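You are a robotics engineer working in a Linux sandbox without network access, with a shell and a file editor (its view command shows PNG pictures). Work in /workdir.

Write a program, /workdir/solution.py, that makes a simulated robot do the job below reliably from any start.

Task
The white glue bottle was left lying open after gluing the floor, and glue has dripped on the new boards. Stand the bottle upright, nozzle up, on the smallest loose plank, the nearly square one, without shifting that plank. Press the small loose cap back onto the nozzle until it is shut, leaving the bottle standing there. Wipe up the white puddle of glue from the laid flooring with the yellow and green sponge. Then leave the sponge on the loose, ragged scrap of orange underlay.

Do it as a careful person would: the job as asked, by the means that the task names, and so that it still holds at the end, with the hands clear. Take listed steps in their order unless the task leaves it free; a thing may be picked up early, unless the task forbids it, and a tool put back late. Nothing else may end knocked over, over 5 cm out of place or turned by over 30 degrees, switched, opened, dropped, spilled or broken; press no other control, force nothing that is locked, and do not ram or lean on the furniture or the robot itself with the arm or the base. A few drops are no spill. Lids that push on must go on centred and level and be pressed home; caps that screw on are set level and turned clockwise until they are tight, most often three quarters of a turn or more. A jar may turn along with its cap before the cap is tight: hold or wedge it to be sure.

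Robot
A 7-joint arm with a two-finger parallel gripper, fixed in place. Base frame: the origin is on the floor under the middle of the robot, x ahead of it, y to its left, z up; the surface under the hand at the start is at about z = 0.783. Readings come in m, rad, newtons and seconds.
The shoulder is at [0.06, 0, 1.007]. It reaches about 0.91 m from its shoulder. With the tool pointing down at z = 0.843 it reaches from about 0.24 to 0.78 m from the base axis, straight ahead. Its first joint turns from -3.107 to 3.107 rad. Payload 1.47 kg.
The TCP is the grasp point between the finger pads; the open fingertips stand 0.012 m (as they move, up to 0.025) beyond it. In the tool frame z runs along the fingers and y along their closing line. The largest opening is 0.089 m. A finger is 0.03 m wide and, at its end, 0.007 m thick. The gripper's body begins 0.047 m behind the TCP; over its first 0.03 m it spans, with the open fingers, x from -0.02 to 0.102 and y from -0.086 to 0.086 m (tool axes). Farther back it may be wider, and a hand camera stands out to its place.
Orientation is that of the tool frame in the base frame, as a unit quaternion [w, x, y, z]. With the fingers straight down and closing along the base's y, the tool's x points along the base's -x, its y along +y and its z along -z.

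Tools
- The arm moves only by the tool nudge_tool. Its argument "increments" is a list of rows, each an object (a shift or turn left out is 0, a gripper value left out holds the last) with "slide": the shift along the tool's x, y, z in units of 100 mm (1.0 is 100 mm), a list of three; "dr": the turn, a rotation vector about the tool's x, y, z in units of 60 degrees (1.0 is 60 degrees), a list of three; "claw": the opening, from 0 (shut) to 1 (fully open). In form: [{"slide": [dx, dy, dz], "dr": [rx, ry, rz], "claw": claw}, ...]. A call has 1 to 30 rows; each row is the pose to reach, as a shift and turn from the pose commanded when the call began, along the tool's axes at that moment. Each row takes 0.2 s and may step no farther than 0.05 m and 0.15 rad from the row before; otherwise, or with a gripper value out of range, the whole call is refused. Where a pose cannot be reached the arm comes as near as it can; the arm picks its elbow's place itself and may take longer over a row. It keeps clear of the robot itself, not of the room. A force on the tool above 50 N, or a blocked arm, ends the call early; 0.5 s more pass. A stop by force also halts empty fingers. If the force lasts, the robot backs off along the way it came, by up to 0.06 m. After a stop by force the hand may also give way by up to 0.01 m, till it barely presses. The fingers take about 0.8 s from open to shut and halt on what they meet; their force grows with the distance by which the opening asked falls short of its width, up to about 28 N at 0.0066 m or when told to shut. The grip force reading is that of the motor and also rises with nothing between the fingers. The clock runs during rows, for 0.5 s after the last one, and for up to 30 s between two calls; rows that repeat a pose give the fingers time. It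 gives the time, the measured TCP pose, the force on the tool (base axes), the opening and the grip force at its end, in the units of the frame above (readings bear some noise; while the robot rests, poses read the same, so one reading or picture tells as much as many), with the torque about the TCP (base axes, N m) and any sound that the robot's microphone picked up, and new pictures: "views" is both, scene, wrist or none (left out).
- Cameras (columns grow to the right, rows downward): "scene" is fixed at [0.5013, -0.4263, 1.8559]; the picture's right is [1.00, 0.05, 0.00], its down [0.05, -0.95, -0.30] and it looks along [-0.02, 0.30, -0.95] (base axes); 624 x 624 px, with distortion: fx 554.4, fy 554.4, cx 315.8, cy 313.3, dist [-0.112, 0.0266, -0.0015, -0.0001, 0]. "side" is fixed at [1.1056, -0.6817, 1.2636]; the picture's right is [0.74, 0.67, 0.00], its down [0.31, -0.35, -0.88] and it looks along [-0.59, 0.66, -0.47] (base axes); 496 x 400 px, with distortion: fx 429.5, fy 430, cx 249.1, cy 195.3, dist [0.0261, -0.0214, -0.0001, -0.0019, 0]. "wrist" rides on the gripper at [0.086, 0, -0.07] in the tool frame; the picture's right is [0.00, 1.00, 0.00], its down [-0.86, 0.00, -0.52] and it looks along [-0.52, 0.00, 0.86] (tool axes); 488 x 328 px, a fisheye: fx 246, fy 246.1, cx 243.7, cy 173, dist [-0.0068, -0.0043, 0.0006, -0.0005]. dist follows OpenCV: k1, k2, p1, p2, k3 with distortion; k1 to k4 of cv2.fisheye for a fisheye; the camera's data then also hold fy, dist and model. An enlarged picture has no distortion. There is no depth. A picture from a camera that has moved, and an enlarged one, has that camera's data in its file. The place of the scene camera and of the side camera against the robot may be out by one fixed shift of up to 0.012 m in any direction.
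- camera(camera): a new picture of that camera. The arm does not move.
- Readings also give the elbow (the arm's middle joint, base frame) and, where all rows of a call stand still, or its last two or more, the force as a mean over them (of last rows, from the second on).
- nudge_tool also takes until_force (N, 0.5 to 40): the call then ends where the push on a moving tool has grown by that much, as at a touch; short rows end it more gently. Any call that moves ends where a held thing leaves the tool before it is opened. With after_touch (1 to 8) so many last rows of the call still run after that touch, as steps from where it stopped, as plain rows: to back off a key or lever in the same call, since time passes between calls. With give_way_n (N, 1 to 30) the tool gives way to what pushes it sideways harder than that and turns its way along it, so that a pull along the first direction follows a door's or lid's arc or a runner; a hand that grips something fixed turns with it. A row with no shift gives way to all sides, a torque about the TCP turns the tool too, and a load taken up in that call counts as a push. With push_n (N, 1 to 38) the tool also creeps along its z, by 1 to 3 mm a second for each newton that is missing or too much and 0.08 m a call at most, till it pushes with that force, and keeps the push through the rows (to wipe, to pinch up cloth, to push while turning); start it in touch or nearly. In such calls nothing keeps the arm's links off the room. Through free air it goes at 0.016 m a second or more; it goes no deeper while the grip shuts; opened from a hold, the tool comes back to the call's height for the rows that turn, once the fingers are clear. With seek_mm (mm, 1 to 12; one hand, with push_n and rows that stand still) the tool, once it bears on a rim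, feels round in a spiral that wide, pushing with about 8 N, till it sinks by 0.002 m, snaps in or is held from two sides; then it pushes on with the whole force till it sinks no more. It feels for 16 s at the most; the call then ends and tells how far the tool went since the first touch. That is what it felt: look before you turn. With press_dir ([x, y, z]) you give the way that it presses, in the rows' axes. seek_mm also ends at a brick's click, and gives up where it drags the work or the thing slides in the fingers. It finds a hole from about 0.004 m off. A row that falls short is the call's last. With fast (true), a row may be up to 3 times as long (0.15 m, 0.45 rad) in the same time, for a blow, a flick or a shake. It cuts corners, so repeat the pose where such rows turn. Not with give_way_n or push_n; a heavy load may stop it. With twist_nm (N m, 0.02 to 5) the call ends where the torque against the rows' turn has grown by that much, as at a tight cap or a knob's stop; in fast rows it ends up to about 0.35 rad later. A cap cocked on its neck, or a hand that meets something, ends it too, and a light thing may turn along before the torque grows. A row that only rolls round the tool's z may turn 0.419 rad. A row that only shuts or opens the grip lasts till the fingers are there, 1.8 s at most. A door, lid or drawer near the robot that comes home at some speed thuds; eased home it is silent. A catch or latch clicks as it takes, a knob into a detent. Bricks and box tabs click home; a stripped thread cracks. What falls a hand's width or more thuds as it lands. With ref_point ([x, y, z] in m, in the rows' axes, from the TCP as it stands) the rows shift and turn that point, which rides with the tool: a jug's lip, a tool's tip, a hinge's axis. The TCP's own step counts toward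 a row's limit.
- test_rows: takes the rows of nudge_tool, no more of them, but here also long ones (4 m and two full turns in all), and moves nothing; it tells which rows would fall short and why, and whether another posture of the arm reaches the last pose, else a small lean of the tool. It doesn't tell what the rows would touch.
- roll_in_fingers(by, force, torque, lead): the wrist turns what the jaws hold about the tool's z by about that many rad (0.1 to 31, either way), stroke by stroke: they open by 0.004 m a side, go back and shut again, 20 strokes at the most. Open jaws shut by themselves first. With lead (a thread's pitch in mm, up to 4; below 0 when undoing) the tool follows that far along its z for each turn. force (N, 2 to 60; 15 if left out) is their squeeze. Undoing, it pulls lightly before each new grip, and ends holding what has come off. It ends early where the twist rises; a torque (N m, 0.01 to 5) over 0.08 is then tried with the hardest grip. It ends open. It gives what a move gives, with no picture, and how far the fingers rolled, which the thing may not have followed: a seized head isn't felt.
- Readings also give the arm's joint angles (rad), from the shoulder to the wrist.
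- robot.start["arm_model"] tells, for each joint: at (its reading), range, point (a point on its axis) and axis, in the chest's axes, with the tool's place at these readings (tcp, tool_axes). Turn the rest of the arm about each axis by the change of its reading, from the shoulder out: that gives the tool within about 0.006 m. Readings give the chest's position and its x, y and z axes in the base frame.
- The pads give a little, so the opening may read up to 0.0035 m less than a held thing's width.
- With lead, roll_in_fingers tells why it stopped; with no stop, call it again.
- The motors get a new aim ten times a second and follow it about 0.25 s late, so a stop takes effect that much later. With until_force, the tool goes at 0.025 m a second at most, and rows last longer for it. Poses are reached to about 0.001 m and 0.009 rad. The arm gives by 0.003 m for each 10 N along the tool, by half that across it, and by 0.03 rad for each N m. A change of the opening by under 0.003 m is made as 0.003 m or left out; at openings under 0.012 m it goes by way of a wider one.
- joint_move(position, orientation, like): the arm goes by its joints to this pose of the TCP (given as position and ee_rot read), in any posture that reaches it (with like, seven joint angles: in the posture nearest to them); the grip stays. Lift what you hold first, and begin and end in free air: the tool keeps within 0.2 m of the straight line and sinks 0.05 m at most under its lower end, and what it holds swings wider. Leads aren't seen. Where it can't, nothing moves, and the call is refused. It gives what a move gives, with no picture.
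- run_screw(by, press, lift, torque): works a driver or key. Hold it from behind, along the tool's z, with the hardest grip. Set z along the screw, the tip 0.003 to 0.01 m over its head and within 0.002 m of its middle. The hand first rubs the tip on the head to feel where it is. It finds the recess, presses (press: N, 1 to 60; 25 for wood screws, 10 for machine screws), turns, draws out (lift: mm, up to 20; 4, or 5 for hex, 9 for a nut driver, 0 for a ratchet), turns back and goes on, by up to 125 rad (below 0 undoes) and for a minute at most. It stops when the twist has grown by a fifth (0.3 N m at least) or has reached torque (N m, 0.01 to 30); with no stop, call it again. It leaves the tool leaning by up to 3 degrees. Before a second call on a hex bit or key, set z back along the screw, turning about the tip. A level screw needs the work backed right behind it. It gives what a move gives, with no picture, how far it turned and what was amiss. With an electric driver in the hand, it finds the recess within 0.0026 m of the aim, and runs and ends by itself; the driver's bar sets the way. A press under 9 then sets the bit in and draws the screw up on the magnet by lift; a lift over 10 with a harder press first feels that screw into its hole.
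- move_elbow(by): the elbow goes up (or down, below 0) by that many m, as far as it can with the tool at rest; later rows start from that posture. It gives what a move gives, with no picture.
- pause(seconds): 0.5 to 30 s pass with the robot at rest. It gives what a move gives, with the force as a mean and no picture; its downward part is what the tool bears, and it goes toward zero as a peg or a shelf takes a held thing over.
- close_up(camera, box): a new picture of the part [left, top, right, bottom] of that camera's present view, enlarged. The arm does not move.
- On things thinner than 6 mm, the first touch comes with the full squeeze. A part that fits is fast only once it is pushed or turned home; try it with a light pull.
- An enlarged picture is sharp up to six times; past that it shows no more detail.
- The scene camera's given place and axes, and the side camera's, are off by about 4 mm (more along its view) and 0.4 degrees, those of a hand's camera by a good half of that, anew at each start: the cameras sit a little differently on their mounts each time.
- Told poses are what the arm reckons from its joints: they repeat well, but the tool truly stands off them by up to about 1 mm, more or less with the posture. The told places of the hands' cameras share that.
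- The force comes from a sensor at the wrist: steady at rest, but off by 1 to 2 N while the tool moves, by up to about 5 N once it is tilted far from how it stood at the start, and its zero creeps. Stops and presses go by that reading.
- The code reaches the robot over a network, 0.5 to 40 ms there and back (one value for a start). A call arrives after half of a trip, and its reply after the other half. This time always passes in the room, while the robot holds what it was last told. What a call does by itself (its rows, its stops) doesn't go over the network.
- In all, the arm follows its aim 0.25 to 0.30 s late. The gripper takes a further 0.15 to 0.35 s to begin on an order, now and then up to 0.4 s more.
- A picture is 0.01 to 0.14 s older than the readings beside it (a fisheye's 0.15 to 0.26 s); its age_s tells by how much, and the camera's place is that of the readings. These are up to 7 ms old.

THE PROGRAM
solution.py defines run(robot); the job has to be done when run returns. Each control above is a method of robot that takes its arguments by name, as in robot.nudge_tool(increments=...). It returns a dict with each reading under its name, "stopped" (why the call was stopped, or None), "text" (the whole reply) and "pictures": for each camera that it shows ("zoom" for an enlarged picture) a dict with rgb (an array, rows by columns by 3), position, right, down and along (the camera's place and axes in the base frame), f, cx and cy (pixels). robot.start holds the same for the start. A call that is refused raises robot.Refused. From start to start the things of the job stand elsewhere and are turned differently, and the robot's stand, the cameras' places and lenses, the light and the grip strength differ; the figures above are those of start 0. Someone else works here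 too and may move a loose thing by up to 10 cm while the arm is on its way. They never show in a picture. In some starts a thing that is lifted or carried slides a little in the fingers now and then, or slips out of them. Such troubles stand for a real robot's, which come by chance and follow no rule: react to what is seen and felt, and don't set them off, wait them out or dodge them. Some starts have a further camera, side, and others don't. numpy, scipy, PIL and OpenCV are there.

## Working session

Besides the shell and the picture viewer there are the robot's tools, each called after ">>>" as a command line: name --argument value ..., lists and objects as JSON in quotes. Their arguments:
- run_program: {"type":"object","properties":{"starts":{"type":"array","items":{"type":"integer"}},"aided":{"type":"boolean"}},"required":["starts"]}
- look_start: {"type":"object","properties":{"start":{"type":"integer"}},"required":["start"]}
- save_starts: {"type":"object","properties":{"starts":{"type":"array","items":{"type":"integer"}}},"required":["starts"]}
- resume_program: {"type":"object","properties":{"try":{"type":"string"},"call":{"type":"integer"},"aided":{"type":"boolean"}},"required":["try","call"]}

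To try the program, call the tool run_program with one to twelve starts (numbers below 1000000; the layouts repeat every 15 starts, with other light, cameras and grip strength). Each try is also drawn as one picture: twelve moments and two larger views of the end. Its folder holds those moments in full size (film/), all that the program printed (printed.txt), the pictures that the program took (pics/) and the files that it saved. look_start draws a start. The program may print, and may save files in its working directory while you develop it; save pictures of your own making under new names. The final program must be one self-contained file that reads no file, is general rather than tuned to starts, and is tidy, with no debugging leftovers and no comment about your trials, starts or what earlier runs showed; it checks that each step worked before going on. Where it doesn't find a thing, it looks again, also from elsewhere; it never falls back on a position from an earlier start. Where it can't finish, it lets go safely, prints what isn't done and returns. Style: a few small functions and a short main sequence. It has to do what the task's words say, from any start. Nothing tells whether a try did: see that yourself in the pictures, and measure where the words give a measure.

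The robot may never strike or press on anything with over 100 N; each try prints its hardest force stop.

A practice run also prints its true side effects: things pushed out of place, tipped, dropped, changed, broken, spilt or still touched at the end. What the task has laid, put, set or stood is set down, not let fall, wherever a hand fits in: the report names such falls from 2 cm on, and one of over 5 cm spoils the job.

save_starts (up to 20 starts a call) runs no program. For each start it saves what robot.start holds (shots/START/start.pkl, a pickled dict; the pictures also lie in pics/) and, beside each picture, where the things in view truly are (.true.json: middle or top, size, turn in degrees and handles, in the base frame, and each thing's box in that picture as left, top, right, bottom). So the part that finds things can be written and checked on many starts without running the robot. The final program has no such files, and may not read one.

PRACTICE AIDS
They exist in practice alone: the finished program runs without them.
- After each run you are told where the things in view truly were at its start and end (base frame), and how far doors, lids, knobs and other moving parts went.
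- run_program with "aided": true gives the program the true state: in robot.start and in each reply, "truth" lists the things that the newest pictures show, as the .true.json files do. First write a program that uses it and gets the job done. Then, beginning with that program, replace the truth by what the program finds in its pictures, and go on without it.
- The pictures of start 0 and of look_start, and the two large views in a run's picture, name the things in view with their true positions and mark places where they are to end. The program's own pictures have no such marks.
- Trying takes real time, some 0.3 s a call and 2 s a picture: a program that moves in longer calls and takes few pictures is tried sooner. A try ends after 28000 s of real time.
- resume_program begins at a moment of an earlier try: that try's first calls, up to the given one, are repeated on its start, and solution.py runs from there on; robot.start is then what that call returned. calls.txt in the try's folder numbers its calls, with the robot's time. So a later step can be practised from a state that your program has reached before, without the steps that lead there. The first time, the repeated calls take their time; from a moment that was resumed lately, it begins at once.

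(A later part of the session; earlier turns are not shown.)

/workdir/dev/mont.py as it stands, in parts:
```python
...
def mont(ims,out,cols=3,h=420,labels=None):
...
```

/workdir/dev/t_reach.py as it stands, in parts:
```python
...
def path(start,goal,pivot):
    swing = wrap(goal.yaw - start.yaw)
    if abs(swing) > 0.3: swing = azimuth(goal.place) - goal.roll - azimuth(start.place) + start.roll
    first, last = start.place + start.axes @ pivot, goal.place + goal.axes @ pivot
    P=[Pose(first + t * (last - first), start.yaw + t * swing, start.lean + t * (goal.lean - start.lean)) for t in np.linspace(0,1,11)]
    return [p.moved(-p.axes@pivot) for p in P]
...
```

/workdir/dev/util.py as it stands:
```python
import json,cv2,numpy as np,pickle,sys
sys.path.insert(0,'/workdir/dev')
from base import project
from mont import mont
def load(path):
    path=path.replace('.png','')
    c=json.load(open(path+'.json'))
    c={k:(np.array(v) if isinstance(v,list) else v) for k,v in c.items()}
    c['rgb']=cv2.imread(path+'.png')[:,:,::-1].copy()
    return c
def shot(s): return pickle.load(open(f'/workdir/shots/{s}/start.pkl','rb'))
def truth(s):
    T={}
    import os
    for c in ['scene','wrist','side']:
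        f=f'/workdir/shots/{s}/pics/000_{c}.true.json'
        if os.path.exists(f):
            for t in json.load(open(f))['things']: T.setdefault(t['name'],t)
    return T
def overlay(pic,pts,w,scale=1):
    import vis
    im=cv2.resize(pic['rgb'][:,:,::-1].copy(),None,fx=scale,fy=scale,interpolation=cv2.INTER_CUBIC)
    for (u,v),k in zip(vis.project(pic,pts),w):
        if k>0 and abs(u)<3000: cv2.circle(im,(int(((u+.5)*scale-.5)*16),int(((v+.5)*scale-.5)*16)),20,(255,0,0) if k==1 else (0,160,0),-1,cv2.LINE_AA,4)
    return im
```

```bash
cd /workdir; sed -n 760,1088p solution.py
```

```text
    """Move the upright bottle by feel; if it has slid down and stands on its foot, leave it standing there."""
    if arm.go(goal, step=0.005, until_force=3):
        arm.set_down(arm.pose, 0.07)
        raise Trouble("the bottle slid down in the fingers")


def stand_bottle(arm, bottle, spot):
    """Raise the bottle about its foot, feel that it hangs free, and carry it to a spot on the boards' level."""
    held = take_bottle(arm, bottle, raising_grip)
    roll, height = np.copysign(1.48, arm.pose.roll), BOARDS + 0.05
    arm.shift(0.035 * UP, step=0.01)
    arm.go(upright(held, at(arm.pose.carrying(held).foot, height), roll), pivot=held.foot)
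    held = bottle_in_hand(arm, held)
    hanging = upright(held, at(arm.pose.carrying(held).foot, height), roll)
    carry(arm, hanging.moved(-0.03 * UP))
    if Plan(arm.picture("scene"), BOARDS, spot[:2], 0.035).orange.mean() > 0.1:
        raise Trouble("the plank is not where it was seen")
    carry(arm, hanging)
    carry(arm, upright(held, at(spot, height), roll))
    arm.set_down(upright(bottle_in_hand(arm, held), at(spot, BOARDS), roll), 0.015)


def examine_bottle(arm, plank, bottle):
    """Whether the bottle stands on the plank, and its pose from a closer look."""
    pic = arm.look_at(bottle.foot + 0.1 * bottle.axis)
    if not standing(bottle):
        return False, bottle_near(pic, bottle)
    offset = heading(plank.yaw + np.array([0, np.pi / 2])) @ (bottle.foot - plank.middle)
    placed = np.all(abs(offset) < (0.045, 0.03))
    guesses = (bottle._replace(foot=at(bottle.foot, level)) for level in (BOARDS, BOARDS if placed else UNDERLAY))
    return placed, neck_near(arm, best(fit(pic, BOTTLE, guess, 0.012 * FLAT, [], [0.006, 0.003, 0.001])
                                       for guess in guesses))


# ---------------------------------------------------------------- the cap

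def roomy(poses, bottle):
    """The poses that the arm reaches without touching the standing bottle."""
    return (pose for pose in poses if pose.reachable() and pose.room(bottle) > 0.003)


def roomiest(poses, bottle):
    """The first reachable pose that leaves the standing bottle ample room, or else the most."""
    return max(roomy(poses, bottle), key=lambda pose: min(pose.room(bottle), 0.035), default=None)


def skew(cap, grip):
    """From 0 for a grip across the cap to 1 for one from end to end."""
    return min(abs(cap.axis @ grip.axes[:, 1]), 1)


def span(cap, grip):
    """How wide the fingers open to go round the cap."""
    return 0.012 + 0.027 * skew(cap, grip) + 0.015 * np.sqrt(1 - skew(cap, grip) ** 2)


def leeway(site, grip):
    """The gap, as far as it matters, between the opened fingers and the kerbs."""
    x, y, z = ((site.kerbs - grip.place) @ grip.axes).T
    return np.max([abs(x) - 0.015, abs(y) - span(site.cap, grip) / 2 - 0.008, z - TIP], 0).min(initial=0.004)


def capping_grip(site):
    """A grip from straight above from which the cap can be put on, if there is room for one."""
    cap = site.cap
    if lying(cap):
        tips = at(cap.foot + 0.02 * cap.axis, core(cap)[2] - 0.006)
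        yaws = [bearing(cap.axis), bearing(-cap.axis)]
    else:
        tips = core(cap) - 0.003 * UP
        yaws = [azimuth(tips) + side * roll for roll, side in product(np.arange(0, 2.8, 0.45), (1, -1))]
    grips = (Pose(tips, yaw, 0).back(TIP) for yaw in yaws)
    return roomiest((grip for grip in grips if leeway(site, grip) > 0.003), site.bottle)


def cap_grip(site):
    """A capping grip, or else a pinch with the fingers' corners that will do to move the cap."""
    cap, pinches = site.cap, []
    yaws = bearing(cap.axis) + np.pi / 8 * np.array(sorted(range(16), key=lambda n: n % 4 > 0))
    for rise, lean, yaw in product([-0.004] if lying(cap) else [-0.004, 0.006], (0, 0.3, -0.3, 0.55), yaws):
        pose = Pose(core(cap) + rise * UP, yaw, lean)
        if not 0.45 < skew(cap, pose) < 0.97:
            pinches += [pose.moved(pose.axes @ (x, 0, -TIP)) for x in (0.01, -0.01) if x * lean >= 0]
    return capping_grip(site) or max(roomy(pinches, site.bottle), key=partial(leeway, site), default=None)


def cap_near(arm, site):
    """The cap's exact pose, seen from where the hand is about to take it, or else from past the bottle."""
    grip, foot = cap_grip(site), site.cap.foot
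    if grip:
        arm.approach(grip, 0.07)
    else:
        arm.hover(Pose(foot, bearing(foot - site.bottle.foot), 0))
    pic = arm.picture("wrist")
    cap = confirm(cap_in(arm, pic, middle=foot[:2], reach=0.05, cell=0.001), "cap", 0.55)
    return Site(site.bottle, cap, kerbs_in(pic, cap))


def find_cap(arm, bottle):
    """The loose cap and its surroundings, wherever on the work it is."""
    return find(arm, "cap", cap_in, lambda cap: cap_near(arm, Site(bottle, cap)), CLEAR)


def take_cap(arm, site):
    """Grip the cap with the fingertips and lift it; gives its pose in the tool frame."""
    grip = needed(cap_grip(site), "cap")
    arm.approach(grip, 0.04)
    arm.take(grip, 0.009, span(site.cap, grip) - 0.008, gape=span(site.cap, grip))
    held = arm.pose.holding(site.cap)
    arm.shift(0.03 * UP, step=0.01)
    axis = unit(held.axis * [1, 0, 1])
    return held._replace(foot=core(held) * [1, 0, 1] - CAP[-1, 0] / 2 * axis, axis=axis)


def bare_floor(arm, plank, taken):
    """The spot nearest to the plank on a wide, bare stretch of the laid boards, well away from a taken one."""
    plan = Plan(next(arm.views()), BOARDS)
    room = ndimage.distance_transform_edt(ndimage.binary_closing(plan.wood, iterations=2)) * plan.cell
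    labels = ndimage.label(room > 0.03)[0]
    laid = labels == np.bincount(labels[labels > 0], minlength=1).argmax()
    spots = plan.points[laid & (room > 0.085) & (abs(apart(plan.points, SHOULDER) - 0.47) < 0.15)
                        & (apart(plan.points, taken) > 0.18)]
    return needed(min(spots, key=partial(apart, plank.middle), default=None), "bare floor")


def free_cap(arm, site, plank):
    """Move a cap that is hard to get at out into the open, setting the bottle aside if it is in the way."""
    if not cap_grip(site):
        bottle = site.bottle
        site = site._replace(bottle=bottle._replace(foot=bare_floor(arm, plank, site.cap.foot)))
        needed(cap_grip(site), "cap")
        stand_bottle(arm, bottle, site.bottle.foot)
    spot = bare_floor(arm, plank, site.bottle.foot)
    with suppress(Trouble):
        site = cap_near(arm, site)
    take_cap(arm, site)
    arm.go(arm.pose.aloft())
    arm.set_down(Pose(at(spot, arm.picked.place[2]), azimuth(spot) - arm.picked.roll, arm.picked.lean), 0.04)


def press_cap(arm, held, bottle, roll):
    """Feel the held cap over the nozzle and press it until it snaps shut."""
    for offset in (0, 0.0025, -0.0025, 0.005, -0.005):
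        pose = upright(held, bottle.foot + (NOZZLE + 0.03) * UP, roll)
        look = pose._replace(place=bottle.foot + 0.2 * UP - pose.axes @ (0.025, 0, 0.105))
        corner = look._replace(place=at(look.place, max(pose.place[2], look.place[2])))
        arm.go(corner)
        arm.go(look)
        bottle, held = neck_near(arm, bottle, arm.axes.T[:2]), cap_in_hand(arm, held)
        arm.go(corner)
        pose = upright(held, bottle.foot + (NOZZLE + 0.005) * UP, roll)
        arm.go(pose.moved(offset * heading(pose.yaw)), step=0.01)
        if not arm.shift(-0.014 * UP, step=0.002, until_force=3):
            for force in (18, 25):
                arm.shift(-0.022 * UP, step=0.003, until_force=force)
                if "snap" in str(arm.state.get("heard")):
                    return arm.release()
        arm.go(pose, step=0.01)
    raise Trouble("the cap did not snap shut")


def cap_bottle(arm, site):
    """Bring the cap from wherever it is and shut it; one that is upside down is only laid on its side."""
    held, bottle = take_cap(arm, site), site.bottle
    if arm.pose.carrying(held).axis[2] < -0.5:
        arm.go(arm.pose._replace(lean=0.9))
        return arm.set_down(arm.picked._replace(lean=0.9), 0.02)
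    arm.go(arm.pose.aloft())
    held = cap_in_hand(arm, held)
    roll = 0 if held.axis[2] < -0.95 else np.copysign(1.48, arm.pose.roll)
    arm.go(upright(held, at(bottle.foot, HIGH + (0.03 if roll else -0.035)), roll))
    press_cap(arm, held, bottle, roll)


# ---------------------------------------------------------------- the sponge

LEANS = np.arange(0, 0.65, 0.1)
SWINGS = sorted(np.arange(-1.5, 1.6, 0.25), key=abs)


def on_sponge(middle, level, yaw, lean):
    """The hand round a sponge that lies on a level."""
    return Pose(at(middle, level + 0.016 + 0.008 * lean), yaw, lean).back(0.02)


def stowing(scrap, lean):
    """A pose with the sponge on the scrap, as nearly lengthwise as the reach allows at this lean."""
    yaws = (scrap.yaw + swing + half for swing, half in product(SWINGS, (0, np.pi)))
    return first_reachable(on_sponge(scrap.middle, BOARDS + 0.003, yaw, lean) for yaw in yaws
                           if np.cos(yaw - azimuth(scrap.middle)) > -0.1)


def sponge_grip(sponge, scrap, bottle):
    """A grip across the sponge, if possible with the least lean that lets it be laid flat on the scrap."""
    least = next((lean for lean in LEANS if stowing(scrap, lean - 0.03)), LEANS[-1])
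    grips = [on_sponge(sponge.middle, BOARDS, sponge.yaw + half, lean) for lean in LEANS for half in (0, np.pi)]
    grips.sort(key=lambda grip: (grip.lean < least, abs(grip.lean - least), abs(grip.roll)))
    return needed(roomiest(grips, bottle), "sponge")


def take_sponge(arm, sponge, scrap, bottle):
    """Approach, look again from near, grip and lift."""
    arm.approach(sponge_grip(sponge, scrap, bottle), 0.12)
    grip = sponge_grip(confirm(sponge_in(arm, arm.picture("wrist")), "sponge"), scrap, bottle)
    arm.approach(grip, 0.09)
    arm.go(grip.back(0.05))
    arm.take(grip, 0.04, 0.06, squeeze=0.046)
    arm.shift(0.04 * UP, step=0.01)
    arm.go(arm.pose.aloft())


def turned(grip, point, yaw):
    """The hand with the sponge over a point and along a direction, with the wrist least twisted."""
    return min((grip._replace(place=at(point, grip.place[2]), yaw=yaw + half) for half in (0, np.pi)),
               key=lambda pose: abs(pose.roll))


def glue_left(arm, middle):
    """Points of glue and of underlay round the puddle's place, from three looks past the held sponge."""
    yaw, glue, underlay = azimuth(middle), [], []
    for offset in (-0.11, 0, 0.11):
        spot = middle + offset * heading(yaw)
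        arm.go(peeking(spot, yaw, 0))
        plan = Plan(arm.picture("wrist"), BOARDS, middle[:2], 0.25, 0.002)
        strip = abs((plan.points - spot) @ heading(yaw)) < 0.056
        glue.append(plan.points[plan.smears(strip) & (apart(plan.points, middle) < 0.145)])
        underlay.append(plan.points[plan.orange])
    return np.vstack(glue), np.vstack(underlay)


def lanes(glue, underlay, yaw):
    """How much underlay the sponge would touch, and its strokes, to and fro, over the glue."""
    axes = heading(np.array([yaw, yaw + np.pi / 2]))
    low, high = np.percentile(glue @ axes.T, [0, 100], axis=0)
    middle, (reach, aside) = (low + high) / 2, (high - low) / 2 - (0, 0.01)
    offsets = [0, 0, aside, -aside, 0] if aside > 0.008 else [0, 0]
    touched = np.all(abs(underlay @ axes.T - middle) < (reach + 0.1, max(offsets) + 0.04), 1).sum()
    return touched, yaw, [(middle + [(-way * (reach + 0.05), offset), (way * (reach + 0.005), offset)]) @ axes
                          for offset, way in zip(offsets, cycle((1, -1)))]


def stroke(arm, over, start, end):
    """Set the sponge down at one point and draw it slowly, pressed on the boards, to another."""
    for height in (arm.place[2], over.place[2] + 0.015):
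        arm.go(over._replace(place=at(start, height)))
    arm.shift(-0.03 * UP, step=0.004, until_force=3)
    for point in np.linspace(start, end, int(apart(start, end) / 0.06) + 2)[1:]:
        arm.go(over._replace(place=at(point, arm.place[2])), step=0.0022, push_n=7,
               press_dir=list(-UP @ over.axes))
    arm.shift(0.02 * UP, step=0.01)


def wipe(arm, puddle):
    """Wipe patch after patch, along the puddle's length if the underlay allows, until no glue shows."""
    for _ in range(6):
        glue, underlay = glue_left(arm, puddle.middle)
        if len(glue) < DROP:
            return
        patch = max((glue[apart(glue, point) < 0.055] for point in glue[::5]), key=len)
        touched, yaw, strokes = min((lanes(patch, underlay, puddle.yaw + swing) for swing in SWINGS),
                                    key=lambda plan: plan[0] // 10)
        if touched > 10 and len(glue) < 8 * DROP:
            return
        over = turned(arm.picked, patch.mean(0), yaw)
        for ends in strokes:
            stroke(arm, over, *(ends - 0.02 * over.axes[:, 2]))
        arm.shift(0.04 * UP)
    if len(glue_left(arm, puddle.middle)[0]) > 8 * DROP:
        raise Trouble("glue is left on the boards")


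def stow_sponge(arm, scrap):
    """Set the held sponge on the scrap, flat if the reach allows."""
    pose = needed(next(filter(None, (stowing(scrap, arm.picked.lean + tilt) for tilt in LEANS)), None), "scrap")
    arm.go(peeking(scrap.middle + 0.02 * UP, azimuth(scrap.middle), 0.35))
    if Plan(arm.picture("wrist"), BOARDS, scrap.middle[:2], 0.025, 0.001).orange.mean() < 0.9:
        raise Trouble("the scrap is not where it was seen")
    rise = 0.04 * (pose.lean - arm.picked.lean)
    arm.go(pose.moved(0.05 * UP))
    arm.go(pose.moved(rise * UP), step=0.003, until_force=3)
    arm.release()


# ---------------------------------------------------------------- the job

STEPS = ["standing the bottle on the plank", "shutting the cap", "wiping up the glue",
         "leaving the sponge on the scrap"]


def advance(arm, job):
    """Look at how things stand, and do the first step that is still open."""
    job["puddle"] = job["puddle"] or find(arm, "puddle", puddle_in, least=0.8)
    plank = find_near(arm, "plank", plank_in)
    placed, bottle = find(arm, "bottle", bottle_in, partial(examine_bottle, arm, plank), FAINT)
    job["done"] = int(placed)
    if not placed:
        if lying(bottle) and not raising_grip(bottle):
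            return fetch_bottle(arm, bottle, plank)
        return stand_bottle(arm, bottle, plank.middle)

    cap = cap_on(arm, bottle)
    if cap.score < FAINT or cap.foot[2] > BOARDS + SEAT + 0.002:
        site = Site(bottle, cap) if cap.score > FAINT else find_cap(arm, bottle)
        return cap_bottle(arm, site) if capping_grip(site) else free_cap(arm, site, plank)

    job["done"] = 2 + job["wiped"]
    sponge, scrap = find_near(arm, "sponge", sponge_in), find_near(arm, "scrap", scrap_in)
    if job["wiped"] and apart(sponge.middle, scrap.middle) < 0.04:
        job["done"] = 4
        return
    take_sponge(arm, sponge, scrap, bottle)
    if not job["wiped"]:
        wipe(arm, job["puddle"])
        job["wiped"] = True
    stow_sponge(arm, scrap)


def run(robot):
    arm, job = Arm(robot), {"done": 0, "puddle": None, "wiped": False}
    for _ in range(ROUNDS):
        try:
            advance(arm, job)
        except (Trouble, robot.Refused) as trouble:
            print("Looking again:", trouble)
            arm.let_go()
        if job["done"] == len(STEPS):
            print("The job is done.")
            return
    print("Not done:", "; ".join(STEPS[job["done"]:]))
```

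>>> run_program --starts '[4036,4037,4038,4039,4040,4041,4042,4043,4044,4045,4046,4047]'

```text
start 4036: the program ran to its end; ended at 514 s after 337 calls; force stops 0; side effects: none; picture: runs/043_start4036/film.png
truly, at the start (base frame, m): floor glue bottle middle [0.75, 0.178, 0.813], turned -73.0 degrees; short plank middle [0.378, 0.137, 0.79], turned 0.0 degrees; sponge middle [0.383, -0.022, 0.814]; underlay scrap middle [0.605, -0.461, 0.799], turned 61.0 degrees; nozzle cap middle [0.58, 0.0, 0.796], turned -90.0 degrees
truly, at the end (base frame, m): floor glue bottle middle [0.381, 0.137, 0.917], turned -153.0 degrees; short plank middle [0.378, 0.137, 0.79], turned 0.0 degrees; sponge middle [0.6, -0.476, 0.817]; underlay scrap middle [0.605, -0.461, 0.799], turned 61.0 degrees
The job is done.

start 4037: the program ran to its end; ended at 504 s after 333 calls; force stops 0; side effects: none; picture: runs/043_start4037/film.png
truly, at the start (base frame, m): floor glue bottle middle [0.75, 0.128, 0.813], turned -73.0 degrees; short plank middle [0.378, 0.087, 0.79], turned 0.0 degrees; sponge middle [0.403, -0.135, 0.814]; underlay scrap middle [0.706, -0.488, 0.799], turned -46.0 degrees
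truly, at the end (base frame, m): floor glue bottle middle [0.382, 0.088, 0.917], turned -161.0 degrees; short plank middle [0.378, 0.087, 0.79], turned 0.0 degrees; sponge middle [0.7, -0.481, 0.817]; underlay scrap middle [0.706, -0.488, 0.799], turned -46.0 degrees
Looking again: the fingers lost their hold
The job is done.

start 4038: the program ran to its end; ended at 730 s after 519 calls; force stops 0; side effects: none; picture: runs/043_start4038/film.png
truly, at the start (base frame, m): floor glue bottle middle [0.7, 0.128, 0.813], turned -73.0 degrees; short plank middle [0.328, 0.087, 0.79], turned 0.0 degrees; sponge middle [0.347, -0.067, 0.814]; underlay scrap middle [0.559, -0.489, 0.799], turned -107.0 degrees; nozzle cap middle [0.53, -0.05, 0.796], turned -90.0 degrees
truly, at the end (base frame, m): floor glue bottle middle [0.329, 0.086, 0.917], turned -176.0 degrees; short plank middle [0.328, 0.087, 0.79], turned 0.0 degrees; sponge middle [0.563, -0.474, 0.817]; underlay scrap middle [0.559, -0.489, 0.799], turned -107.0 degrees
Looking again: the fingers lost their hold
Looking again: the fingers lost their hold
Looking again: the fingers lost their hold
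The job is done.

start 4039: the program ran to its end; ended at 498 s after 334 calls; force stops 0; side effects: none; picture: runs/043_start4039/film.png
truly, at the start (base frame, m): floor glue bottle middle [0.75, 0.178, 0.813], turned -73.0 degrees; short plank middle [0.378, 0.137, 0.79], turned 0.0 degrees; sponge middle [0.332, -0.01, 0.814]; underlay scrap middle [0.704, -0.385, 0.799], turned -25.0 degrees; nozzle cap middle [0.58, 0.0, 0.796], turned -90.0 degrees; full plank middle [0.705, 0.392, 0.82], turned -82.0 degrees; full plank middle [0.701, 0.383, 0.805], turned -83.0 degrees; full plank middle [0.697, 0.374, 0.79], turned -84.0 degrees
truly, at the end (base frame, m): floor glue bottle middle [0.382, 0.139, 0.917], turned -153.0 degrees; short plank middle [0.378, 0.137, 0.79], turned 0.0 degrees; sponge middle [0.692, -0.379, 0.817]; underlay scrap middle [0.704, -0.385, 0.799], turned -25.0 degrees
The job is done.

start 4040: the program ran to its end; ended at 481 s after 319 calls; force stops 0; side effects: none; picture: runs/043_start4040/film.png
truly, at the start (base frame, m): floor glue bottle middle [0.7, 0.278, 0.813], turned -73.0 degrees; short plank middle [0.328, 0.237, 0.79], turned 0.0 degrees; sponge middle [0.274, 0.077, 0.814]; underlay scrap middle [0.641, -0.357, 0.799], turned -130.0 degrees; nozzle cap middle [0.53, 0.1, 0.796], turned -90.0 degrees
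truly, at the end (base frame, m): floor glue bottle middle [0.33, 0.241, 0.917], turned -118.0 degrees; short plank middle [0.328, 0.237, 0.79], turned 0.0 degrees; sponge middle [0.65, -0.344, 0.817]; underlay scrap middle [0.641, -0.357, 0.799], turned -130.0 degrees
Looking again: the fingers lost their hold
The job is done.

start 4041: the program ran to its end; ended at 971 s after 681 calls; force stops 0; side effects: glue bottle/cap tipped; sponge was laid on the spill, not wiped over it; picture: runs/043_start4041/film.png
truly, at the start (base frame, m): floor glue bottle middle [0.75, 0.328, 0.813], turned -73.0 degrees; short plank middle [0.378, 0.287, 0.79], turned 0.0 degrees; sponge middle [0.314, 0.132, 0.814]; underlay scrap middle [0.768, -0.265, 0.799], turned -32.0 degrees; nozzle cap middle [0.58, 0.15, 0.796], turned -90.0 degrees
truly, at the end (base frame, m): floor glue bottle middle [0.378, 0.297, 0.917], turned -142.0 degrees; short plank middle [0.378, 0.287, 0.79], turned 0.0 degrees; sponge middle [0.314, 0.132, 0.814]; underlay scrap middle [0.768, -0.265, 0.799], turned -32.0 degrees; nozzle cap middle [0.348, -0.151, 0.805], turned 59.0 degrees
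Looking again: the fingers lost their hold
Looking again: the fingers lost their hold
Looking again: the fingers lost their hold
Looking again: a pose was out of reach
Looking again: a pose was out of reach
Looking again: a pose was out of reach
Looking again: a pose was out of reach
Looking again: a pose was out of reach
Looking again: a pose was out of reach
Looking again: a pose was out of reach
Not done: shutting the cap; wiping up the glue; leaving the sponge on the scrap

start 4042: the program ran to its end; ended at 692 s after 471 calls; force stops 0; side effects: none; picture: runs/043_start4042/film.png
truly, at the start (base frame, m): floor glue bottle middle [0.8, 0.128, 0.813], turned -73.0 degrees; short plank middle [0.428, 0.087, 0.79], turned 0.0 degrees; sponge middle [0.478, -0.145, 0.814]; underlay scrap middle [0.707, -0.456, 0.799], turned -3.0 degrees; nozzle cap middle [0.63, -0.05, 0.796], turned -90.0 degrees
truly, at the end (base frame, m): floor glue bottle middle [0.428, 0.087, 0.917], turned 9.0 degrees; short plank middle [0.428, 0.087, 0.79], turned 0.0 degrees; sponge middle [0.693, -0.457, 0.817]; underlay scrap middle [0.706, -0.455, 0.799], turned -3.0 degrees; nozzle cap middle [0.428, 0.087, 1.028], turned 53.0 degrees
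Looking again: the fingers lost their hold
Looking again: the fingers lost their hold
Looking again: the fingers lost their hold
The job is done.

start 4043: the program ran to its end; ended at 545 s after 350 calls; force stops 0; side effects: none; picture: runs/043_start4043/film.png
truly, at the start (base frame, m): floor glue bottle middle [0.75, 0.078, 0.813], turned -73.0 degrees; short plank middle [0.378, 0.037, 0.79], turned 0.0 degrees; sponge middle [0.434, -0.093, 0.814]; underlay scrap middle [0.701, -0.501, 0.799], turned 69.0 degrees; nozzle cap middle [0.58, -0.1, 0.796], turned -90.0 degrees
truly, at the end (base frame, m): floor glue bottle middle [0.38, 0.045, 0.917], turned 22.0 degrees; short plank middle [0.378, 0.037, 0.79], turned 0.0 degrees; sponge middle [0.707, -0.517, 0.817]; underlay scrap middle [0.701, -0.501, 0.799], turned 69.0 degrees; nozzle cap middle [0.38, 0.045, 1.028], turned -57.0 degrees
Looking again: the fingers lost their hold
The job is done.

start 4044: the program ran to its end; ended at 494 s after 321 calls; force stops 0; side effects: none; picture: runs/043_start4044/film.png
truly, at the start (base frame, m): floor glue bottle middle [0.75, 0.428, 0.813], turned -73.0 degrees; short plank middle [0.378, 0.387, 0.79], turned 0.0 degrees; sponge middle [0.361, 0.233, 0.814]; underlay scrap middle [0.772, -0.169, 0.799], turned -161.0 degrees; nozzle cap middle [0.58, 0.25, 0.796], turned -90.0 degrees
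truly, at the end (base frame, m): floor glue bottle middle [0.38, 0.391, 0.917], turned -125.0 degrees; short plank middle [0.378, 0.387, 0.79], turned 0.0 degrees; sponge middle [0.791, -0.165, 0.817]; underlay scrap middle [0.772, -0.169, 0.799], turned -161.0 degrees
The job is done.

start 4045: the program ran to its end; ended at 601 s after 403 calls; force stops 0; side effects: none; picture: runs/043_start4045/film.png
truly, at the start (base frame, m): floor glue bottle middle [0.7, 0.128, 0.813], turned -73.0 degrees; short plank middle [0.328, 0.087, 0.79], turned 0.0 degrees; sponge middle [0.251, -0.057, 0.814]; underlay scrap middle [0.621, -0.416, 0.799], turned 175.0 degrees; nozzle cap middle [0.53, -0.05, 0.796], turned -90.0 degrees
truly, at the end (base frame, m): floor glue bottle middle [0.338, 0.09, 0.917], turned -160.0 degrees; short plank middle [0.328, 0.088, 0.79], turned 0.0 degrees; sponge middle [0.64, -0.417, 0.817]; underlay scrap middle [0.621, -0.416, 0.799], turned 175.0 degrees
Looking again: the bottle slid down in the fingers
Looking again: the bottle slid down in the fingers
The job is done.

start 4046: the program ran to its end; ended at 511 s after 332 calls; force stops 0; side effects: none; picture: runs/043_start4046/film.png
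truly, at the start (base frame, m): floor glue bottle middle [0.7, 0.078, 0.813], turned -73.0 degrees; short plank middle [0.328, 0.037, 0.79], turned 0.0 degrees; sponge middle [0.337, -0.115, 0.814]; underlay scrap middle [0.57, -0.579, 0.799], turned -101.0 degrees; nozzle cap middle [0.53, -0.1, 0.796], turned -90.0 degrees
truly, at the end (base frame, m): floor glue bottle middle [0.332, 0.039, 0.917], turned -168.0 degrees; short plank middle [0.328, 0.037, 0.79], turned 0.0 degrees; sponge middle [0.576, -0.565, 0.817]; underlay scrap middle [0.57, -0.579, 0.799], turned -101.0 degrees
The job is done.

start 4047: the program ran to its end; ended at 737 s after 531 calls; force stops 0; side effects: none; picture: runs/043_start4047/film.png
truly, at the start (base frame, m): floor glue bottle middle [0.75, 0.078, 0.813], turned -73.0 degrees; short plank middle [0.378, 0.037, 0.79], turned 0.0 degrees; sponge middle [0.335, -0.092, 0.814]; underlay scrap middle [0.607, -0.456, 0.799], turned -6.0 degrees; full plank middle [0.705, 0.292, 0.82], turned -82.0 degrees; full plank middle [0.701, 0.283, 0.805], turned -83.0 degrees; full plank middle [0.697, 0.274, 0.79], turned -84.0 degrees
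truly, at the end (base frame, m): floor glue bottle middle [0.38, 0.041, 0.917], turned 22.0 degrees; short plank middle [0.378, 0.037, 0.79], turned 0.0 degrees; sponge middle [0.596, -0.455, 0.817]; underlay scrap middle [0.607, -0.456, 0.799], turned -6.0 degrees; nozzle cap middle [0.38, 0.041, 1.028], turned -71.0 degrees
Looking again: the fingers lost their hold
Looking again: the fingers lost their hold
The job is done.
```

View /workdir/runs/043_start4041/film.png

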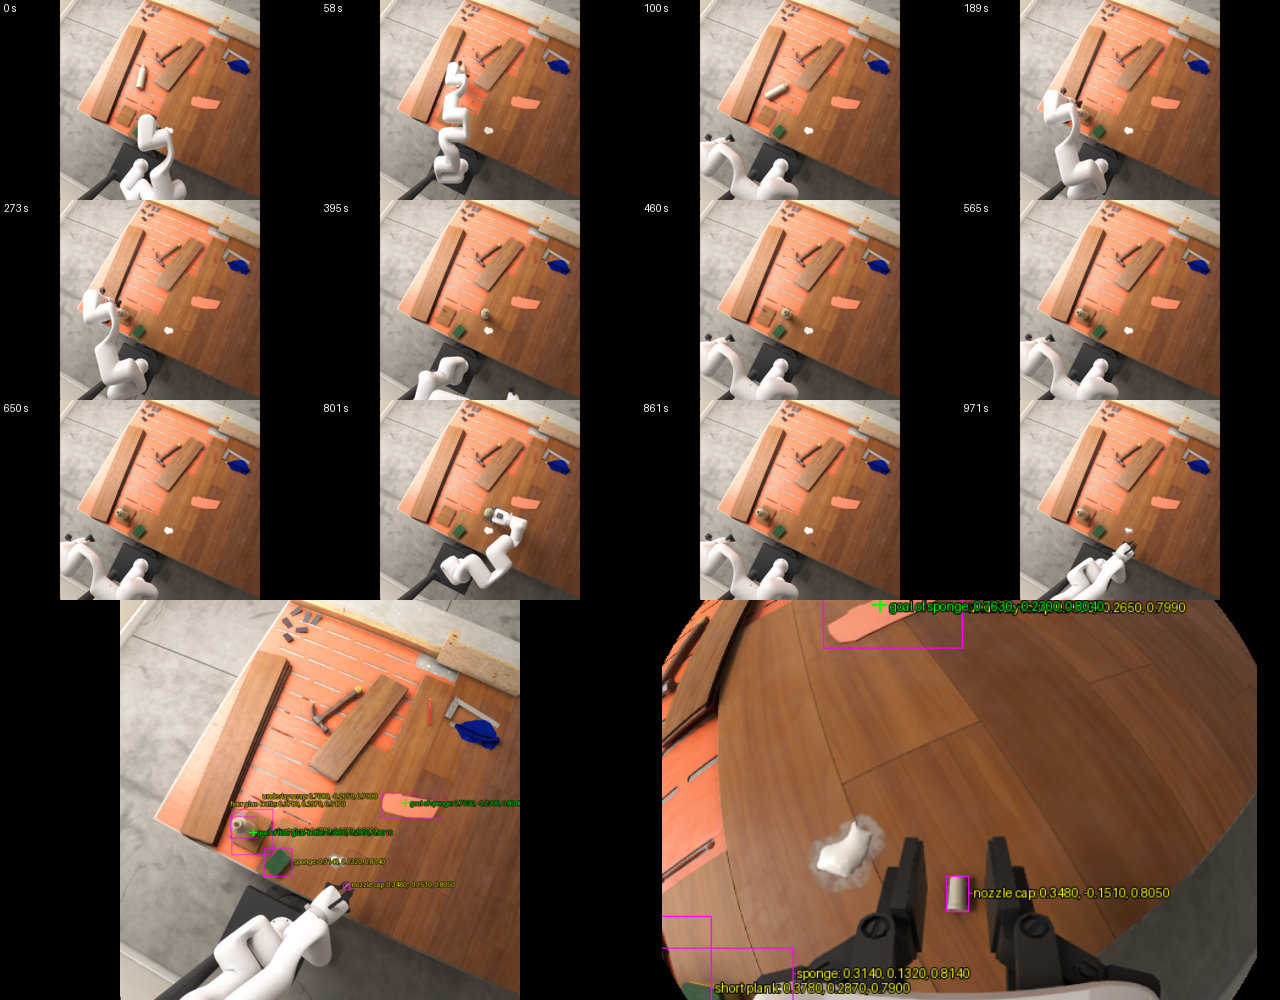

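```bash
cd /workdir/runs/043_start4041; ls; ls pics | wc -l; sed -n 1,5p calls.txt | cut -c1-300; grep -n -i "left the tool\|stopped\|short" calls.txt | cut -c1-260 | head -40
```

```text
calls.txt
film
film.png
pics
printed.txt
solution.py
522
1 1.0 s nudge_tool
2 1.8 s nudge_tool
3 5.3 s joint_move
4 6.1 s nudge_tool
5 6.1 s camera
```

```bash
cd /workdir/runs/043_start4041; awk '{printf "%s:%s:%s ", $1,$2,substr($4,1,3)} END {print ""}' calls.txt | fold -w 200 | sed -n 18,60p; ls pics | grep png | tail -60 | tr '\n' ' '; cat /workdir/dev/build.sh; ls /workdir/dev
```

```text
cam 257:367.6:nud 258:374.2:nud 259:380.8:nud 260:382.7:nud 261:384.1:nud 262:385.5:nud 263:386.2:nud 264:387.6:nud 265:388.4:nud 266:391.8:nud 267:394.3:joi 268:395.1:nud 269:395.1:cam 270:396.7:nud 
271:397.5:nud 272:400.6:joi 273:401.6:nud 274:401.6:cam 275:403.2:nud 276:404.3:nud 277:406.6:joi 278:407.6:nud 279:407.6:cam 280:410.6:clo 281:411.0:clo 282:411.5:clo 283:412.7:nud 284:413.5:nud 285:
415.8:joi 286:416.8:nud 287:416.8:cam 288:417.0:cam 289:417.1:clo 290:418.8:nud 291:419.8:nud 292:422.0:joi 293:425.4:nud 294:427.2:nud 295:427.2:cam 296:428.1:nud 297:428.8:nud 298:433.0:nud 299:435.
1:nud 300:436.5:nud 301:437.3:nud 302:437.3:cam 303:439.2:nud 304:439.2:cam 305:441.0:nud 306:447.7:nud 307:449.1:nud 308:450.4:nud 309:451.2:nud 310:452.8:nud 311:453.6:nud 312:456.9:nud 313:459.5:jo
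i 314:460.3:nud 315:460.3:cam 316:461.7:nud 317:462.5:nud 318:464.8:joi 319:466.6:nud 320:466.6:cam 321:468.2:nud 322:469.3:nud 323:470.8:joi 324:471.5:nud 325:471.5:cam 326:474.5:clo 327:475.0:clo 32
8:475.5:clo 329:476.1:clo 330:476.6:clo 331:477.1:clo 332:478.6:nud 333:479.4:nud 334:483.2:joi 335:483.9:nud 336:483.9:cam 337:486.9:clo 338:487.5:clo 339:488.0:clo 340:488.6:clo 341:489.2:clo 342:48
9.7:clo 343:491.0:nud 344:491.8:nud 345:494.9:joi 346:495.9:nud 347:495.9:cam 348:498.8:clo 349:499.3:clo 350:500.5:nud 351:501.5:nud 352:503.4:joi 353:505.2:nud 354:505.2:cam 355:505.4:cam 356:505.5:
clo 357:506.4:nud 358:507.4:nud 359:509.6:joi 360:512.9:nud 361:514.7:nud 362:514.7:cam 363:515.6:nud 364:516.4:nud 365:520.6:nud 366:522.5:nud 367:523.9:nud 368:524.7:nud 369:524.7:cam 370:526.6:nud 
371:526.6:cam 372:528.4:nud 373:535.0:nud 374:537.3:nud 375:537.4:cam 376:538.2:nud 377:541.6:nud 378:543.0:nud 379:544.4:nud 380:545.2:nud 381:547.0:nud 382:550.3:nud 383:552.5:joi 384:553.3:nud 385:
553.3:cam 386:554.9:nud 387:555.7:nud 388:558.0:joi 389:559.8:nud 390:559.8:cam 391:561.3:nud 392:562.3:nud 393:563.9:joi 394:564.7:nud 395:564.7:cam 396:567.6:clo 397:568.0:clo 398:568.5:clo 399:569.
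0:clo 400:569.6:clo 401:570.1:clo 402:571.4:nud 403:572.2:nud 404:574.5:joi 405:576.2:nud 406:576.2:cam 407:576.5:cam 408:576.6:clo 409:576.8:cam 410:576.8:clo 411:577.8:nud 412:578.9:nud 413:580.5:jo
i 414:581.3:nud 415:581.3:cam 416:581.4:clo 417:583.1:clo 418:584.9:clo 419:586.7:clo 420:588.4:clo 421:590.2:clo 422:592.0:clo 423:593.4:clo 424:595.5:clo 425:597.5:clo 426:600.0:nud 427:600.8:nud 42
8:604.6:joi 429:605.4:nud 430:605.4:cam 431:605.5:clo 432:607.1:clo 433:608.8:clo 434:610.5:clo 435:612.2:clo 436:613.9:clo 437:615.7:clo 438:617.4:clo 439:619.1:clo 440:620.7:clo 441:623.1:nud 442:62
3.9:nud 443:627.7:joi 444:628.7:nud 445:628.7:cam 446:628.8:clo 447:630.3:clo 448:632.0:clo 449:633.4:clo 450:635.1:clo 451:636.5:clo 452:638.1:clo 453:640.1:nud 454:641.3:nud 455:642.4:joi 456:643.2:
nud 457:643.2:cam 458:643.2:clo 459:645.5:nud 460:646.3:nud 461:648.6:joi 462:650.2:nud 463:650.2:cam 464:651.1:nud 465:651.9:nud 466:654.3:joi 467:657.7:nud 468:659.5:nud 469:659.5:cam 470:660.3:nud 
471:661.1:nud 472:665.3:nud 473:667.2:nud 474:668.6:nud 475:669.5:nud 476:669.5:cam 477:671.6:nud 478:671.7:cam 479:673.9:nud 480:680.4:nud 481:687.0:nud 482:689.8:nud 483:689.8:cam 484:690.7:nud 485:
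694.3:nud 486:695.5:nud 487:696.8:nud 488:697.6:nud 489:699.4:nud 490:702.8:nud 491:705.3:joi 492:706.0:nud 493:706.1:cam 494:707.0:nud 495:707.7:nud 496:710.8:joi 497:711.6:nud 498:713.8:nud 499:713.
8:cam 500:713.9:clo 501:716.2:nud 502:717.8:nud 503:720.0:nud 504:721.1:nud 505:722.5:nud 506:724.9:nud 507:730.3:nud 508:736.9:nud 509:743.4:nud 510:747.4:nud 511:748.6:nud 512:750.0:nud 513:751.6:nu
d 514:753.5:nud 515:754.3:nud 516:756.5:joi 517:757.3:nud 518:757.3:cam 519:758.8:nud 520:759.6:nud 521:762.8:joi 522:763.8:nud 523:763.8:cam 524:765.4:nud 525:766.4:nud 526:768.0:joi 527:768.8:nud 52
8:768.8:cam 529:771.6:clo 530:772.1:clo 531:772.6:clo 532:773.8:nud 533:774.6:nud 534:777.7:joi 535:779.5:nud 536:779.5:cam 537:779.8:cam 538:779.8:clo 539:780.8:nud 540:781.7:nud 541:784.0:joi 542:78
7.3:nud 543:789.1:nud 544:789.1:cam 545:790.0:nud 546:790.8:nud 547:795.0:nud 548:796.9:nud 549:798.3:nud 550:799.0:nud 551:799.1:cam 552:801.0:nud 553:801.0:cam 554:803.0:nud 555:809.5:nud 556:816.1:
nud 557:818.9:nud 558:818.9:cam 559:819.9:nud 560:823.4:nud 561:824.8:nud 562:826.1:nud 563:826.9:nud 564:828.7:nud 565:832.1:nud 566:834.3:joi 567:835.0:nud 568:835.1:cam 569:836.6:nud 570:837.4:nud 
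571:839.6:joi 572:840.6:nud 573:840.6:cam 574:842.8:nud 575:843.8:nud 576:845.4:joi 577:846.2:nud 578:846.2:cam 579:848.6:clo 580:849.1:clo 581:849.4:clo 582:849.8:clo 583:850.3:clo 584:850.6:clo 585:
851.8:nud 586:852.6:nud 587:854.8:joi 588:856.6:nud 589:856.6:cam 590:856.9:cam 591:856.9:clo 592:857.1:cam 593:857.1:clo 594:858.1:nud 595:859.0:nud 596:860.6:joi 597:861.4:nud 598:861.4:cam 599:861.
5:clo 600:863.0:clo 601:864.8:clo 602:866.9:clo 603:868.6:clo 604:870.2:clo 605:871.9:clo 606:873.8:clo 607:875.5:clo 608:877.4:clo 609:879.7:nud 610:880.5:nud 611:884.3:joi 612:885.1:nud 613:885.1:ca
m 614:885.2:clo 615:886.8:clo 616:888.5:clo 617:890.5:clo 618:892.4:clo 619:894.0:clo 620:896.0:clo 621:897.7:clo 622:899.2:clo 623:901.0:clo 624:903.4:nud 625:904.1:nud 626:907.1:joi 627:908.1:nud 62
8:908.1:cam 629:908.2:clo 630:909.7:clo 631:911.3:clo 632:912.9:clo 633:914.1:clo 634:915.8:clo 635:917.2:clo 636:918.7:clo 637:920.5:clo 638:922.1:clo 639:924.1:nud 640:925.1:nud 641:927.0:joi 642:92
8.1:nud 643:928.1:cam 644:928.2:clo 645:930.6:nud 646:931.6:nud 647:932.6:joi 648:933.4:nud 649:935.6:nud 650:935.6:cam 651:935.7:clo 652:937.8:nud 653:939.6:nud 654:941.8:nud 655:943.3:nud 656:944.7:
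nud 657:948.5:nud 658:949.2:nud 659:952.2:nud 660:953.4:nud 661:954.1:nud 662:954.9:nud 663:955.7:nud 664:957.9:nud 665:958.7:nud 666:959.5:nud 667:960.2:nud 668:961.0:nud 669:961.8:nud 670:962.5:nud 
671:963.3:nud 672:964.1:nud 673:964.9:nud 674:965.9:nud 675:966.6:nud 676:967.4:nud 677:968.2:nud 678:969.0:nud 679:969.7:nud 680:970.5:nud 681:971.3:nud 
568_zoom.png 569_zoom.png 574_wrist.png 575_wrist.png 576_zoom.png 582_wrist.png 589_wrist.png 591_scene.png 596_wrist.png 606_scene.png 611_wrist.png 616_scene.png 617_zoom.png 618_zoom.png 619_zoom.png 620_zoom.png 621_zoom.png 622_zoom.png 627_wrist.png 628_wrist.png 629_zoom.png 630_wrist.png 631_zoom.png 636_scene.png 637_zoom.png 638_zoom.png 639_zoom.png 640_zoom.png 641_zoom.png 642_zoom.png 643_zoom.png 644_zoom.png 645_zoom.png 646_zoom.png 651_scene.png 652_zoom.png 653_zoom.png 654_zoom.png 655_zoom.png 656_zoom.png 657_zoom.png 658_zoom.png 659_zoom.png 660_zoom.png 661_zoom.png 666_wrist.png 667_zoom.png 668_zoom.png 669_zoom.png 670_zoom.png 671_zoom.png 672_zoom.png 673_zoom.png 674_zoom.png 675_zoom.png 676_zoom.png 681_wrist.png 682_zoom.png 689_wrist.png 690_zoom.png #!/bin/bash
cd /workdir/dev; cat p1_geometry.py p2_vision.py p3_arm.py p4_find.py p5_task.py > main.py
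f="main.py"; for h in "$@"; do f="$f h_$h.py"; done; cat $f > ../solution.py; python -m pyflakes main.py 2>/dev/null; python -c "import ast;ast.parse(open('/workdir/solution.py').read())"; wc -l main.py
L.sh
arm.py
base.py
build.sh
cls.py
col.py
drop.sh
exp1.py
exp2.py
exp3.py
exp4.py
h_drop.py
h_log.py
h_mv.py
h_res.py
h_t1.py
h_tmp.py
h_x.py
h_y.py
keep_036.py
keep_041.py
kin.py
main.py
maps.py
mont.py
p1_geometry.py
p2_vision.py
p3_arm.py
p4_find.py
p5_task.py
pl3.pkl
show.sh
stat.py
sub.py
t_be.py
t_blob.py
t_bot.py
t_cap.py
t_cap2.py
t_cap3.py
t_cap4.py
t_end.py
t_find.py
t_floor.py
t_glue.py
t_glue2.py
t_mount.py
t_near.py
t_noz.py
t_pl.py
t_pl2.py
t_pl3.py
t_reach.py
t_score.py
t_score2.py
t_slide.py
t_wb.py
t_x.py
t_z.py
util.py
vis.py
```

```bash
cd /workdir/dev; cat h_log.py; echo ------; cat h_res.py; echo ------; cat L.sh; cat t_pl2.py
```

```text
# ---- dev hooks
import json as _json, time as _time, builtins as _b
np.set_printoptions(precision=4,suppress=True,linewidth=200)
_log=open('log.txt','w'); T={}; _t0=_time.time()
def log(*a): _b.print(*a,file=_log,flush=True)
def print(*a): log('PRINT',*a); _b.print(*[str(x)[:60] for x in a])
class Spy:
    def __init__(s,robot): s.r=robot; s.start=robot.start; s.Refused=robot.Refused; s.n=0; s.note(robot.start)
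    def note(s,r):
        for t in r.get('truth',[]): T[t['name']]=t
    def __getattr__(s,n):
        def call(**kw):
            s.n+=1
            try: r=getattr(s.r,n)(**kw)
            except s.Refused as e: log('  REFUSED',n,str(e)[:200]); raise
            s.note(r)
            if 'position' in r and n not in ('camera','close_up'):
                ex={k:v for k,v in r.items() if k in('heard',) or 'reach' in k}
                log(f'  {s.n} {n[:5]}',r['clock'],r['position'],'q',np.round(r['joint angles'],1).tolist(),'F',r['wrist_force'],r['opening'],r['grasp_force'],{k:v for k,v in kw.items() if k in('until_force','push_n')} or '',(r['stopped'] or '')[:50],ex or '')
            return r
        return call
def _wrap(name,true=None):
    f=globals()[name]
    def g(*a,**k):
        r=f(*a,**k); extra=''
        if true in T and hasattr(r,'score') and r[1] is not None:
            c=r.middle if isinstance(r,Patch) else None
            if c is None:
                s=a[0].pose.carrying(r) if 'in_hand' in name else r
                c=s.foot+s.axis*(0.0135 if 'cap' in true else 0.119)
            extra=f'err {np.round((c-T[true]["centre"])*1000,1)} tilt {T[true].get("tilt")}'
        log(f'{name} [{_time.time()-_t0:.0f}s]',(len(r[0]) if name=='glue_left' else (round(float(r.score),2),*r[1:]) if hasattr(r,'score') else r),extra)
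        return r
    globals()[name]=g
for _n,_t in [('plank_in','short plank'),('puddle_in',0),('scrap_in','underlay scrap'),('sponge_in','sponge'),('bottle_in','floor glue bottle'),('cap_in','nozzle cap'),('bottle_near','floor glue bottle'),('bottle_in_hand','floor glue bottle'),('bare_floor',0),('neck_near','floor glue bottle'),('cap_on','nozzle cap'),('cap_in_hand','nozzle cap'),('free_spot',0),('glue_left',0),('resting',0),('cap_grip',0)]:
    if _n in globals(): _wrap(_n,_t)
_confirm=confirm
ROUNDS=9
def confirm(found,name,least=SURE):
    if found.score<least: log('CONFIRM FAILS',name,found)
    return _confirm(found,name,least)
_run=run
def run(robot):
    import traceback
    r=Spy(robot)
    try: prepare(r); _run(r)
    except Exception as e: log(traceback.format_exc()); _b.print('CRASH',repr(e)[:100])
    _b.print(f'real {_time.time()-_t0:.0f}s')
def prepare(robot): pass
------

def prepare(r):
    r.start={**r.pause(seconds=.5),'pictures':{c:r.camera(camera=c)['pictures'][c] for c in ('scene','wrist')}}
------
#!/bin/bash
sed 's/ q \[[^]]*\] F/ F/; s/array//g; s/np.float[0-9]*//g; s/  */ /g; s/[()]//g; s/\(\.[0-9]\{3\}\)[0-9]*/\1/g; s/stopped in row//; s/the force on the tool changed by//; s/{.until_force.: /uf/' | grep -v '^resting' | cut -c1-${1:-130}
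import sys,glob; sys.path.insert(0,'/workdir/dev')
from util import load as _load,mont
exec(open('/workdir/dev/main.py').read())
np.set_printoptions(precision=3,suppress=True,linewidth=200)
num=lambda f:int(f.split('/')[-1].split('_')[0])
d='/workdir/runs/'+sys.argv[1]
fs=[f for f in sorted(glob.glob(d+'/pics/*.png'),key=num) if int(sys.argv[2])<=num(f)<=int(sys.argv[3])]; ims=[];labs=[]
casts={c:colour_cast(_load(d+f'/pics/000_{c}.png')) for c in ('scene','wrist')}
for f in fs:
    c=f.split('_')[-1][:-4]
    p=_load(f); ims.append(p['rgb'][:,:,::-1].copy()); labs.append(str(num(f)))
    if c=='zoom': continue
    p['cast']=casts[c]; print(num(f),c,p['position'],plank_in(None,p))
mont(ims,'/workdir/pics/m.png',6,280,labs)
```

```bash
cd /workdir/dev; ./build.sh log res; cat > /tmp/mm.py <<'E'
import sys,glob; sys.path.insert(0,'/workdir/dev')
from util import load as _load,mont
num=lambda f:int(f.split('/')[-1].split('_')[0])
d='/workdir/runs/'+sys.argv[1]
want=[int(v) for v in sys.argv[2:]]
fs=[f for f in sorted(glob.glob(d+'/pics/*.png'),key=num) if num(f) in want]
mont([_load(f)['rgb'][:,:,::-1].copy() for f in fs],'/workdir/pics/m.png',4,380,[str(num(f)) for f in fs])
E
cp /tmp/mm.py t_mm.py; ls ../runs/043_start4041/pics | grep png | grep -v zoom | tr '\n' ' '; python t_mm.py 043_start4041 681 682 689 690 
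```

```text
1088 main.py
000_scene.png 000_side.png 000_wrist.png 006_scene.png 007_scene.png 013_wrist.png 019_scene.png 027_wrist.png 033_wrist.png 043_wrist.png 062_scene.png 068_wrist.png 074_scene.png 087_wrist.png 095_wrist.png 104_wrist.png 106_scene.png 111_wrist.png 122_scene.png 127_wrist.png 133_scene.png 145_wrist.png 146_wrist.png 148_wrist.png 154_scene.png 172_wrist.png 181_wrist.png 192_scene.png 197_wrist.png 202_scene.png 213_wrist.png 214_wrist.png 216_wrist.png 223_scene.png 239_scene.png 255_wrist.png 267_wrist.png 273_scene.png 279_wrist.png 287_wrist.png 289_scene.png 303_scene.png 308_wrist.png 313_scene.png 321_wrist.png 322_wrist.png 329_wrist.png 337_wrist.png 339_scene.png 350_scene.png 355_wrist.png 360_scene.png 371_scene.png 382_wrist.png 389_wrist.png 390_wrist.png 398_wrist.png 405_wrist.png 407_scene.png 411_wrist.png 421_scene.png 426_wrist.png 431_scene.png 442_wrist.png 443_wrist.png 445_wrist.png 451_scene.png 466_scene.png 481_wrist.png 494_wrist.png 500_scene.png 506_wrist.png 513_wrist.png 515_scene.png 520_wrist.png 530_scene.png 536_wrist.png 556_scene.png 561_wrist.png 566_scene.png 574_wrist.png 575_wrist.png 582_wrist.png 589_wrist.png 591_scene.png 596_wrist.png 606_scene.png 611_wrist.png 616_scene.png 627_wrist.png 628_wrist.png 630_wrist.png 636_scene.png 651_scene.png 666_wrist.png 681_wrist.png 689_wrist.png 
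```

>>> resume_program --try "043_start4041" --call 563 --aided true

```text
start 4041: the program ran to its end; ended at 985 s after 128 calls; force stops 0; side effects: glue bottle/cap tipped; sponge was laid on the spill, not wiped over it; picture: runs/044_start4041/film.png
truly, at the start (base frame, m): floor glue bottle middle [0.75, 0.328, 0.813], turned -73.0 degrees; short plank middle [0.378, 0.287, 0.79], turned 0.0 degrees; sponge middle [0.314, 0.132, 0.814]; underlay scrap middle [0.768, -0.265, 0.799], turned -32.0 degrees; nozzle cap middle [0.58, 0.15, 0.796], turned -90.0 degrees
truly, at the end (base frame, m): floor glue bottle middle [0.382, 0.295, 0.917], turned -143.0 degrees; short plank middle [0.378, 0.287, 0.79], turned 0.0 degrees; sponge middle [0.314, 0.132, 0.814]; underlay scrap middle [0.768, -0.265, 0.799], turned -32.0 degrees; nozzle cap middle [0.349, -0.153, 0.805], turned 58.0 degrees
Looking again: a pose was out of reach
Looking again: a pose was out of reach
Looking again: a pose was out of reach
Looking again: a pose was out of reach
Looking again: a pose was out of reach
Looking again: a pose was out of reach
Looking again: a pose was out of reach
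Looking again: a pose was out of reach
Looking again: a pose was out of reach
Not done: shutting the cap; wiping up the glue; leaving the sponge on 
real 541s
```

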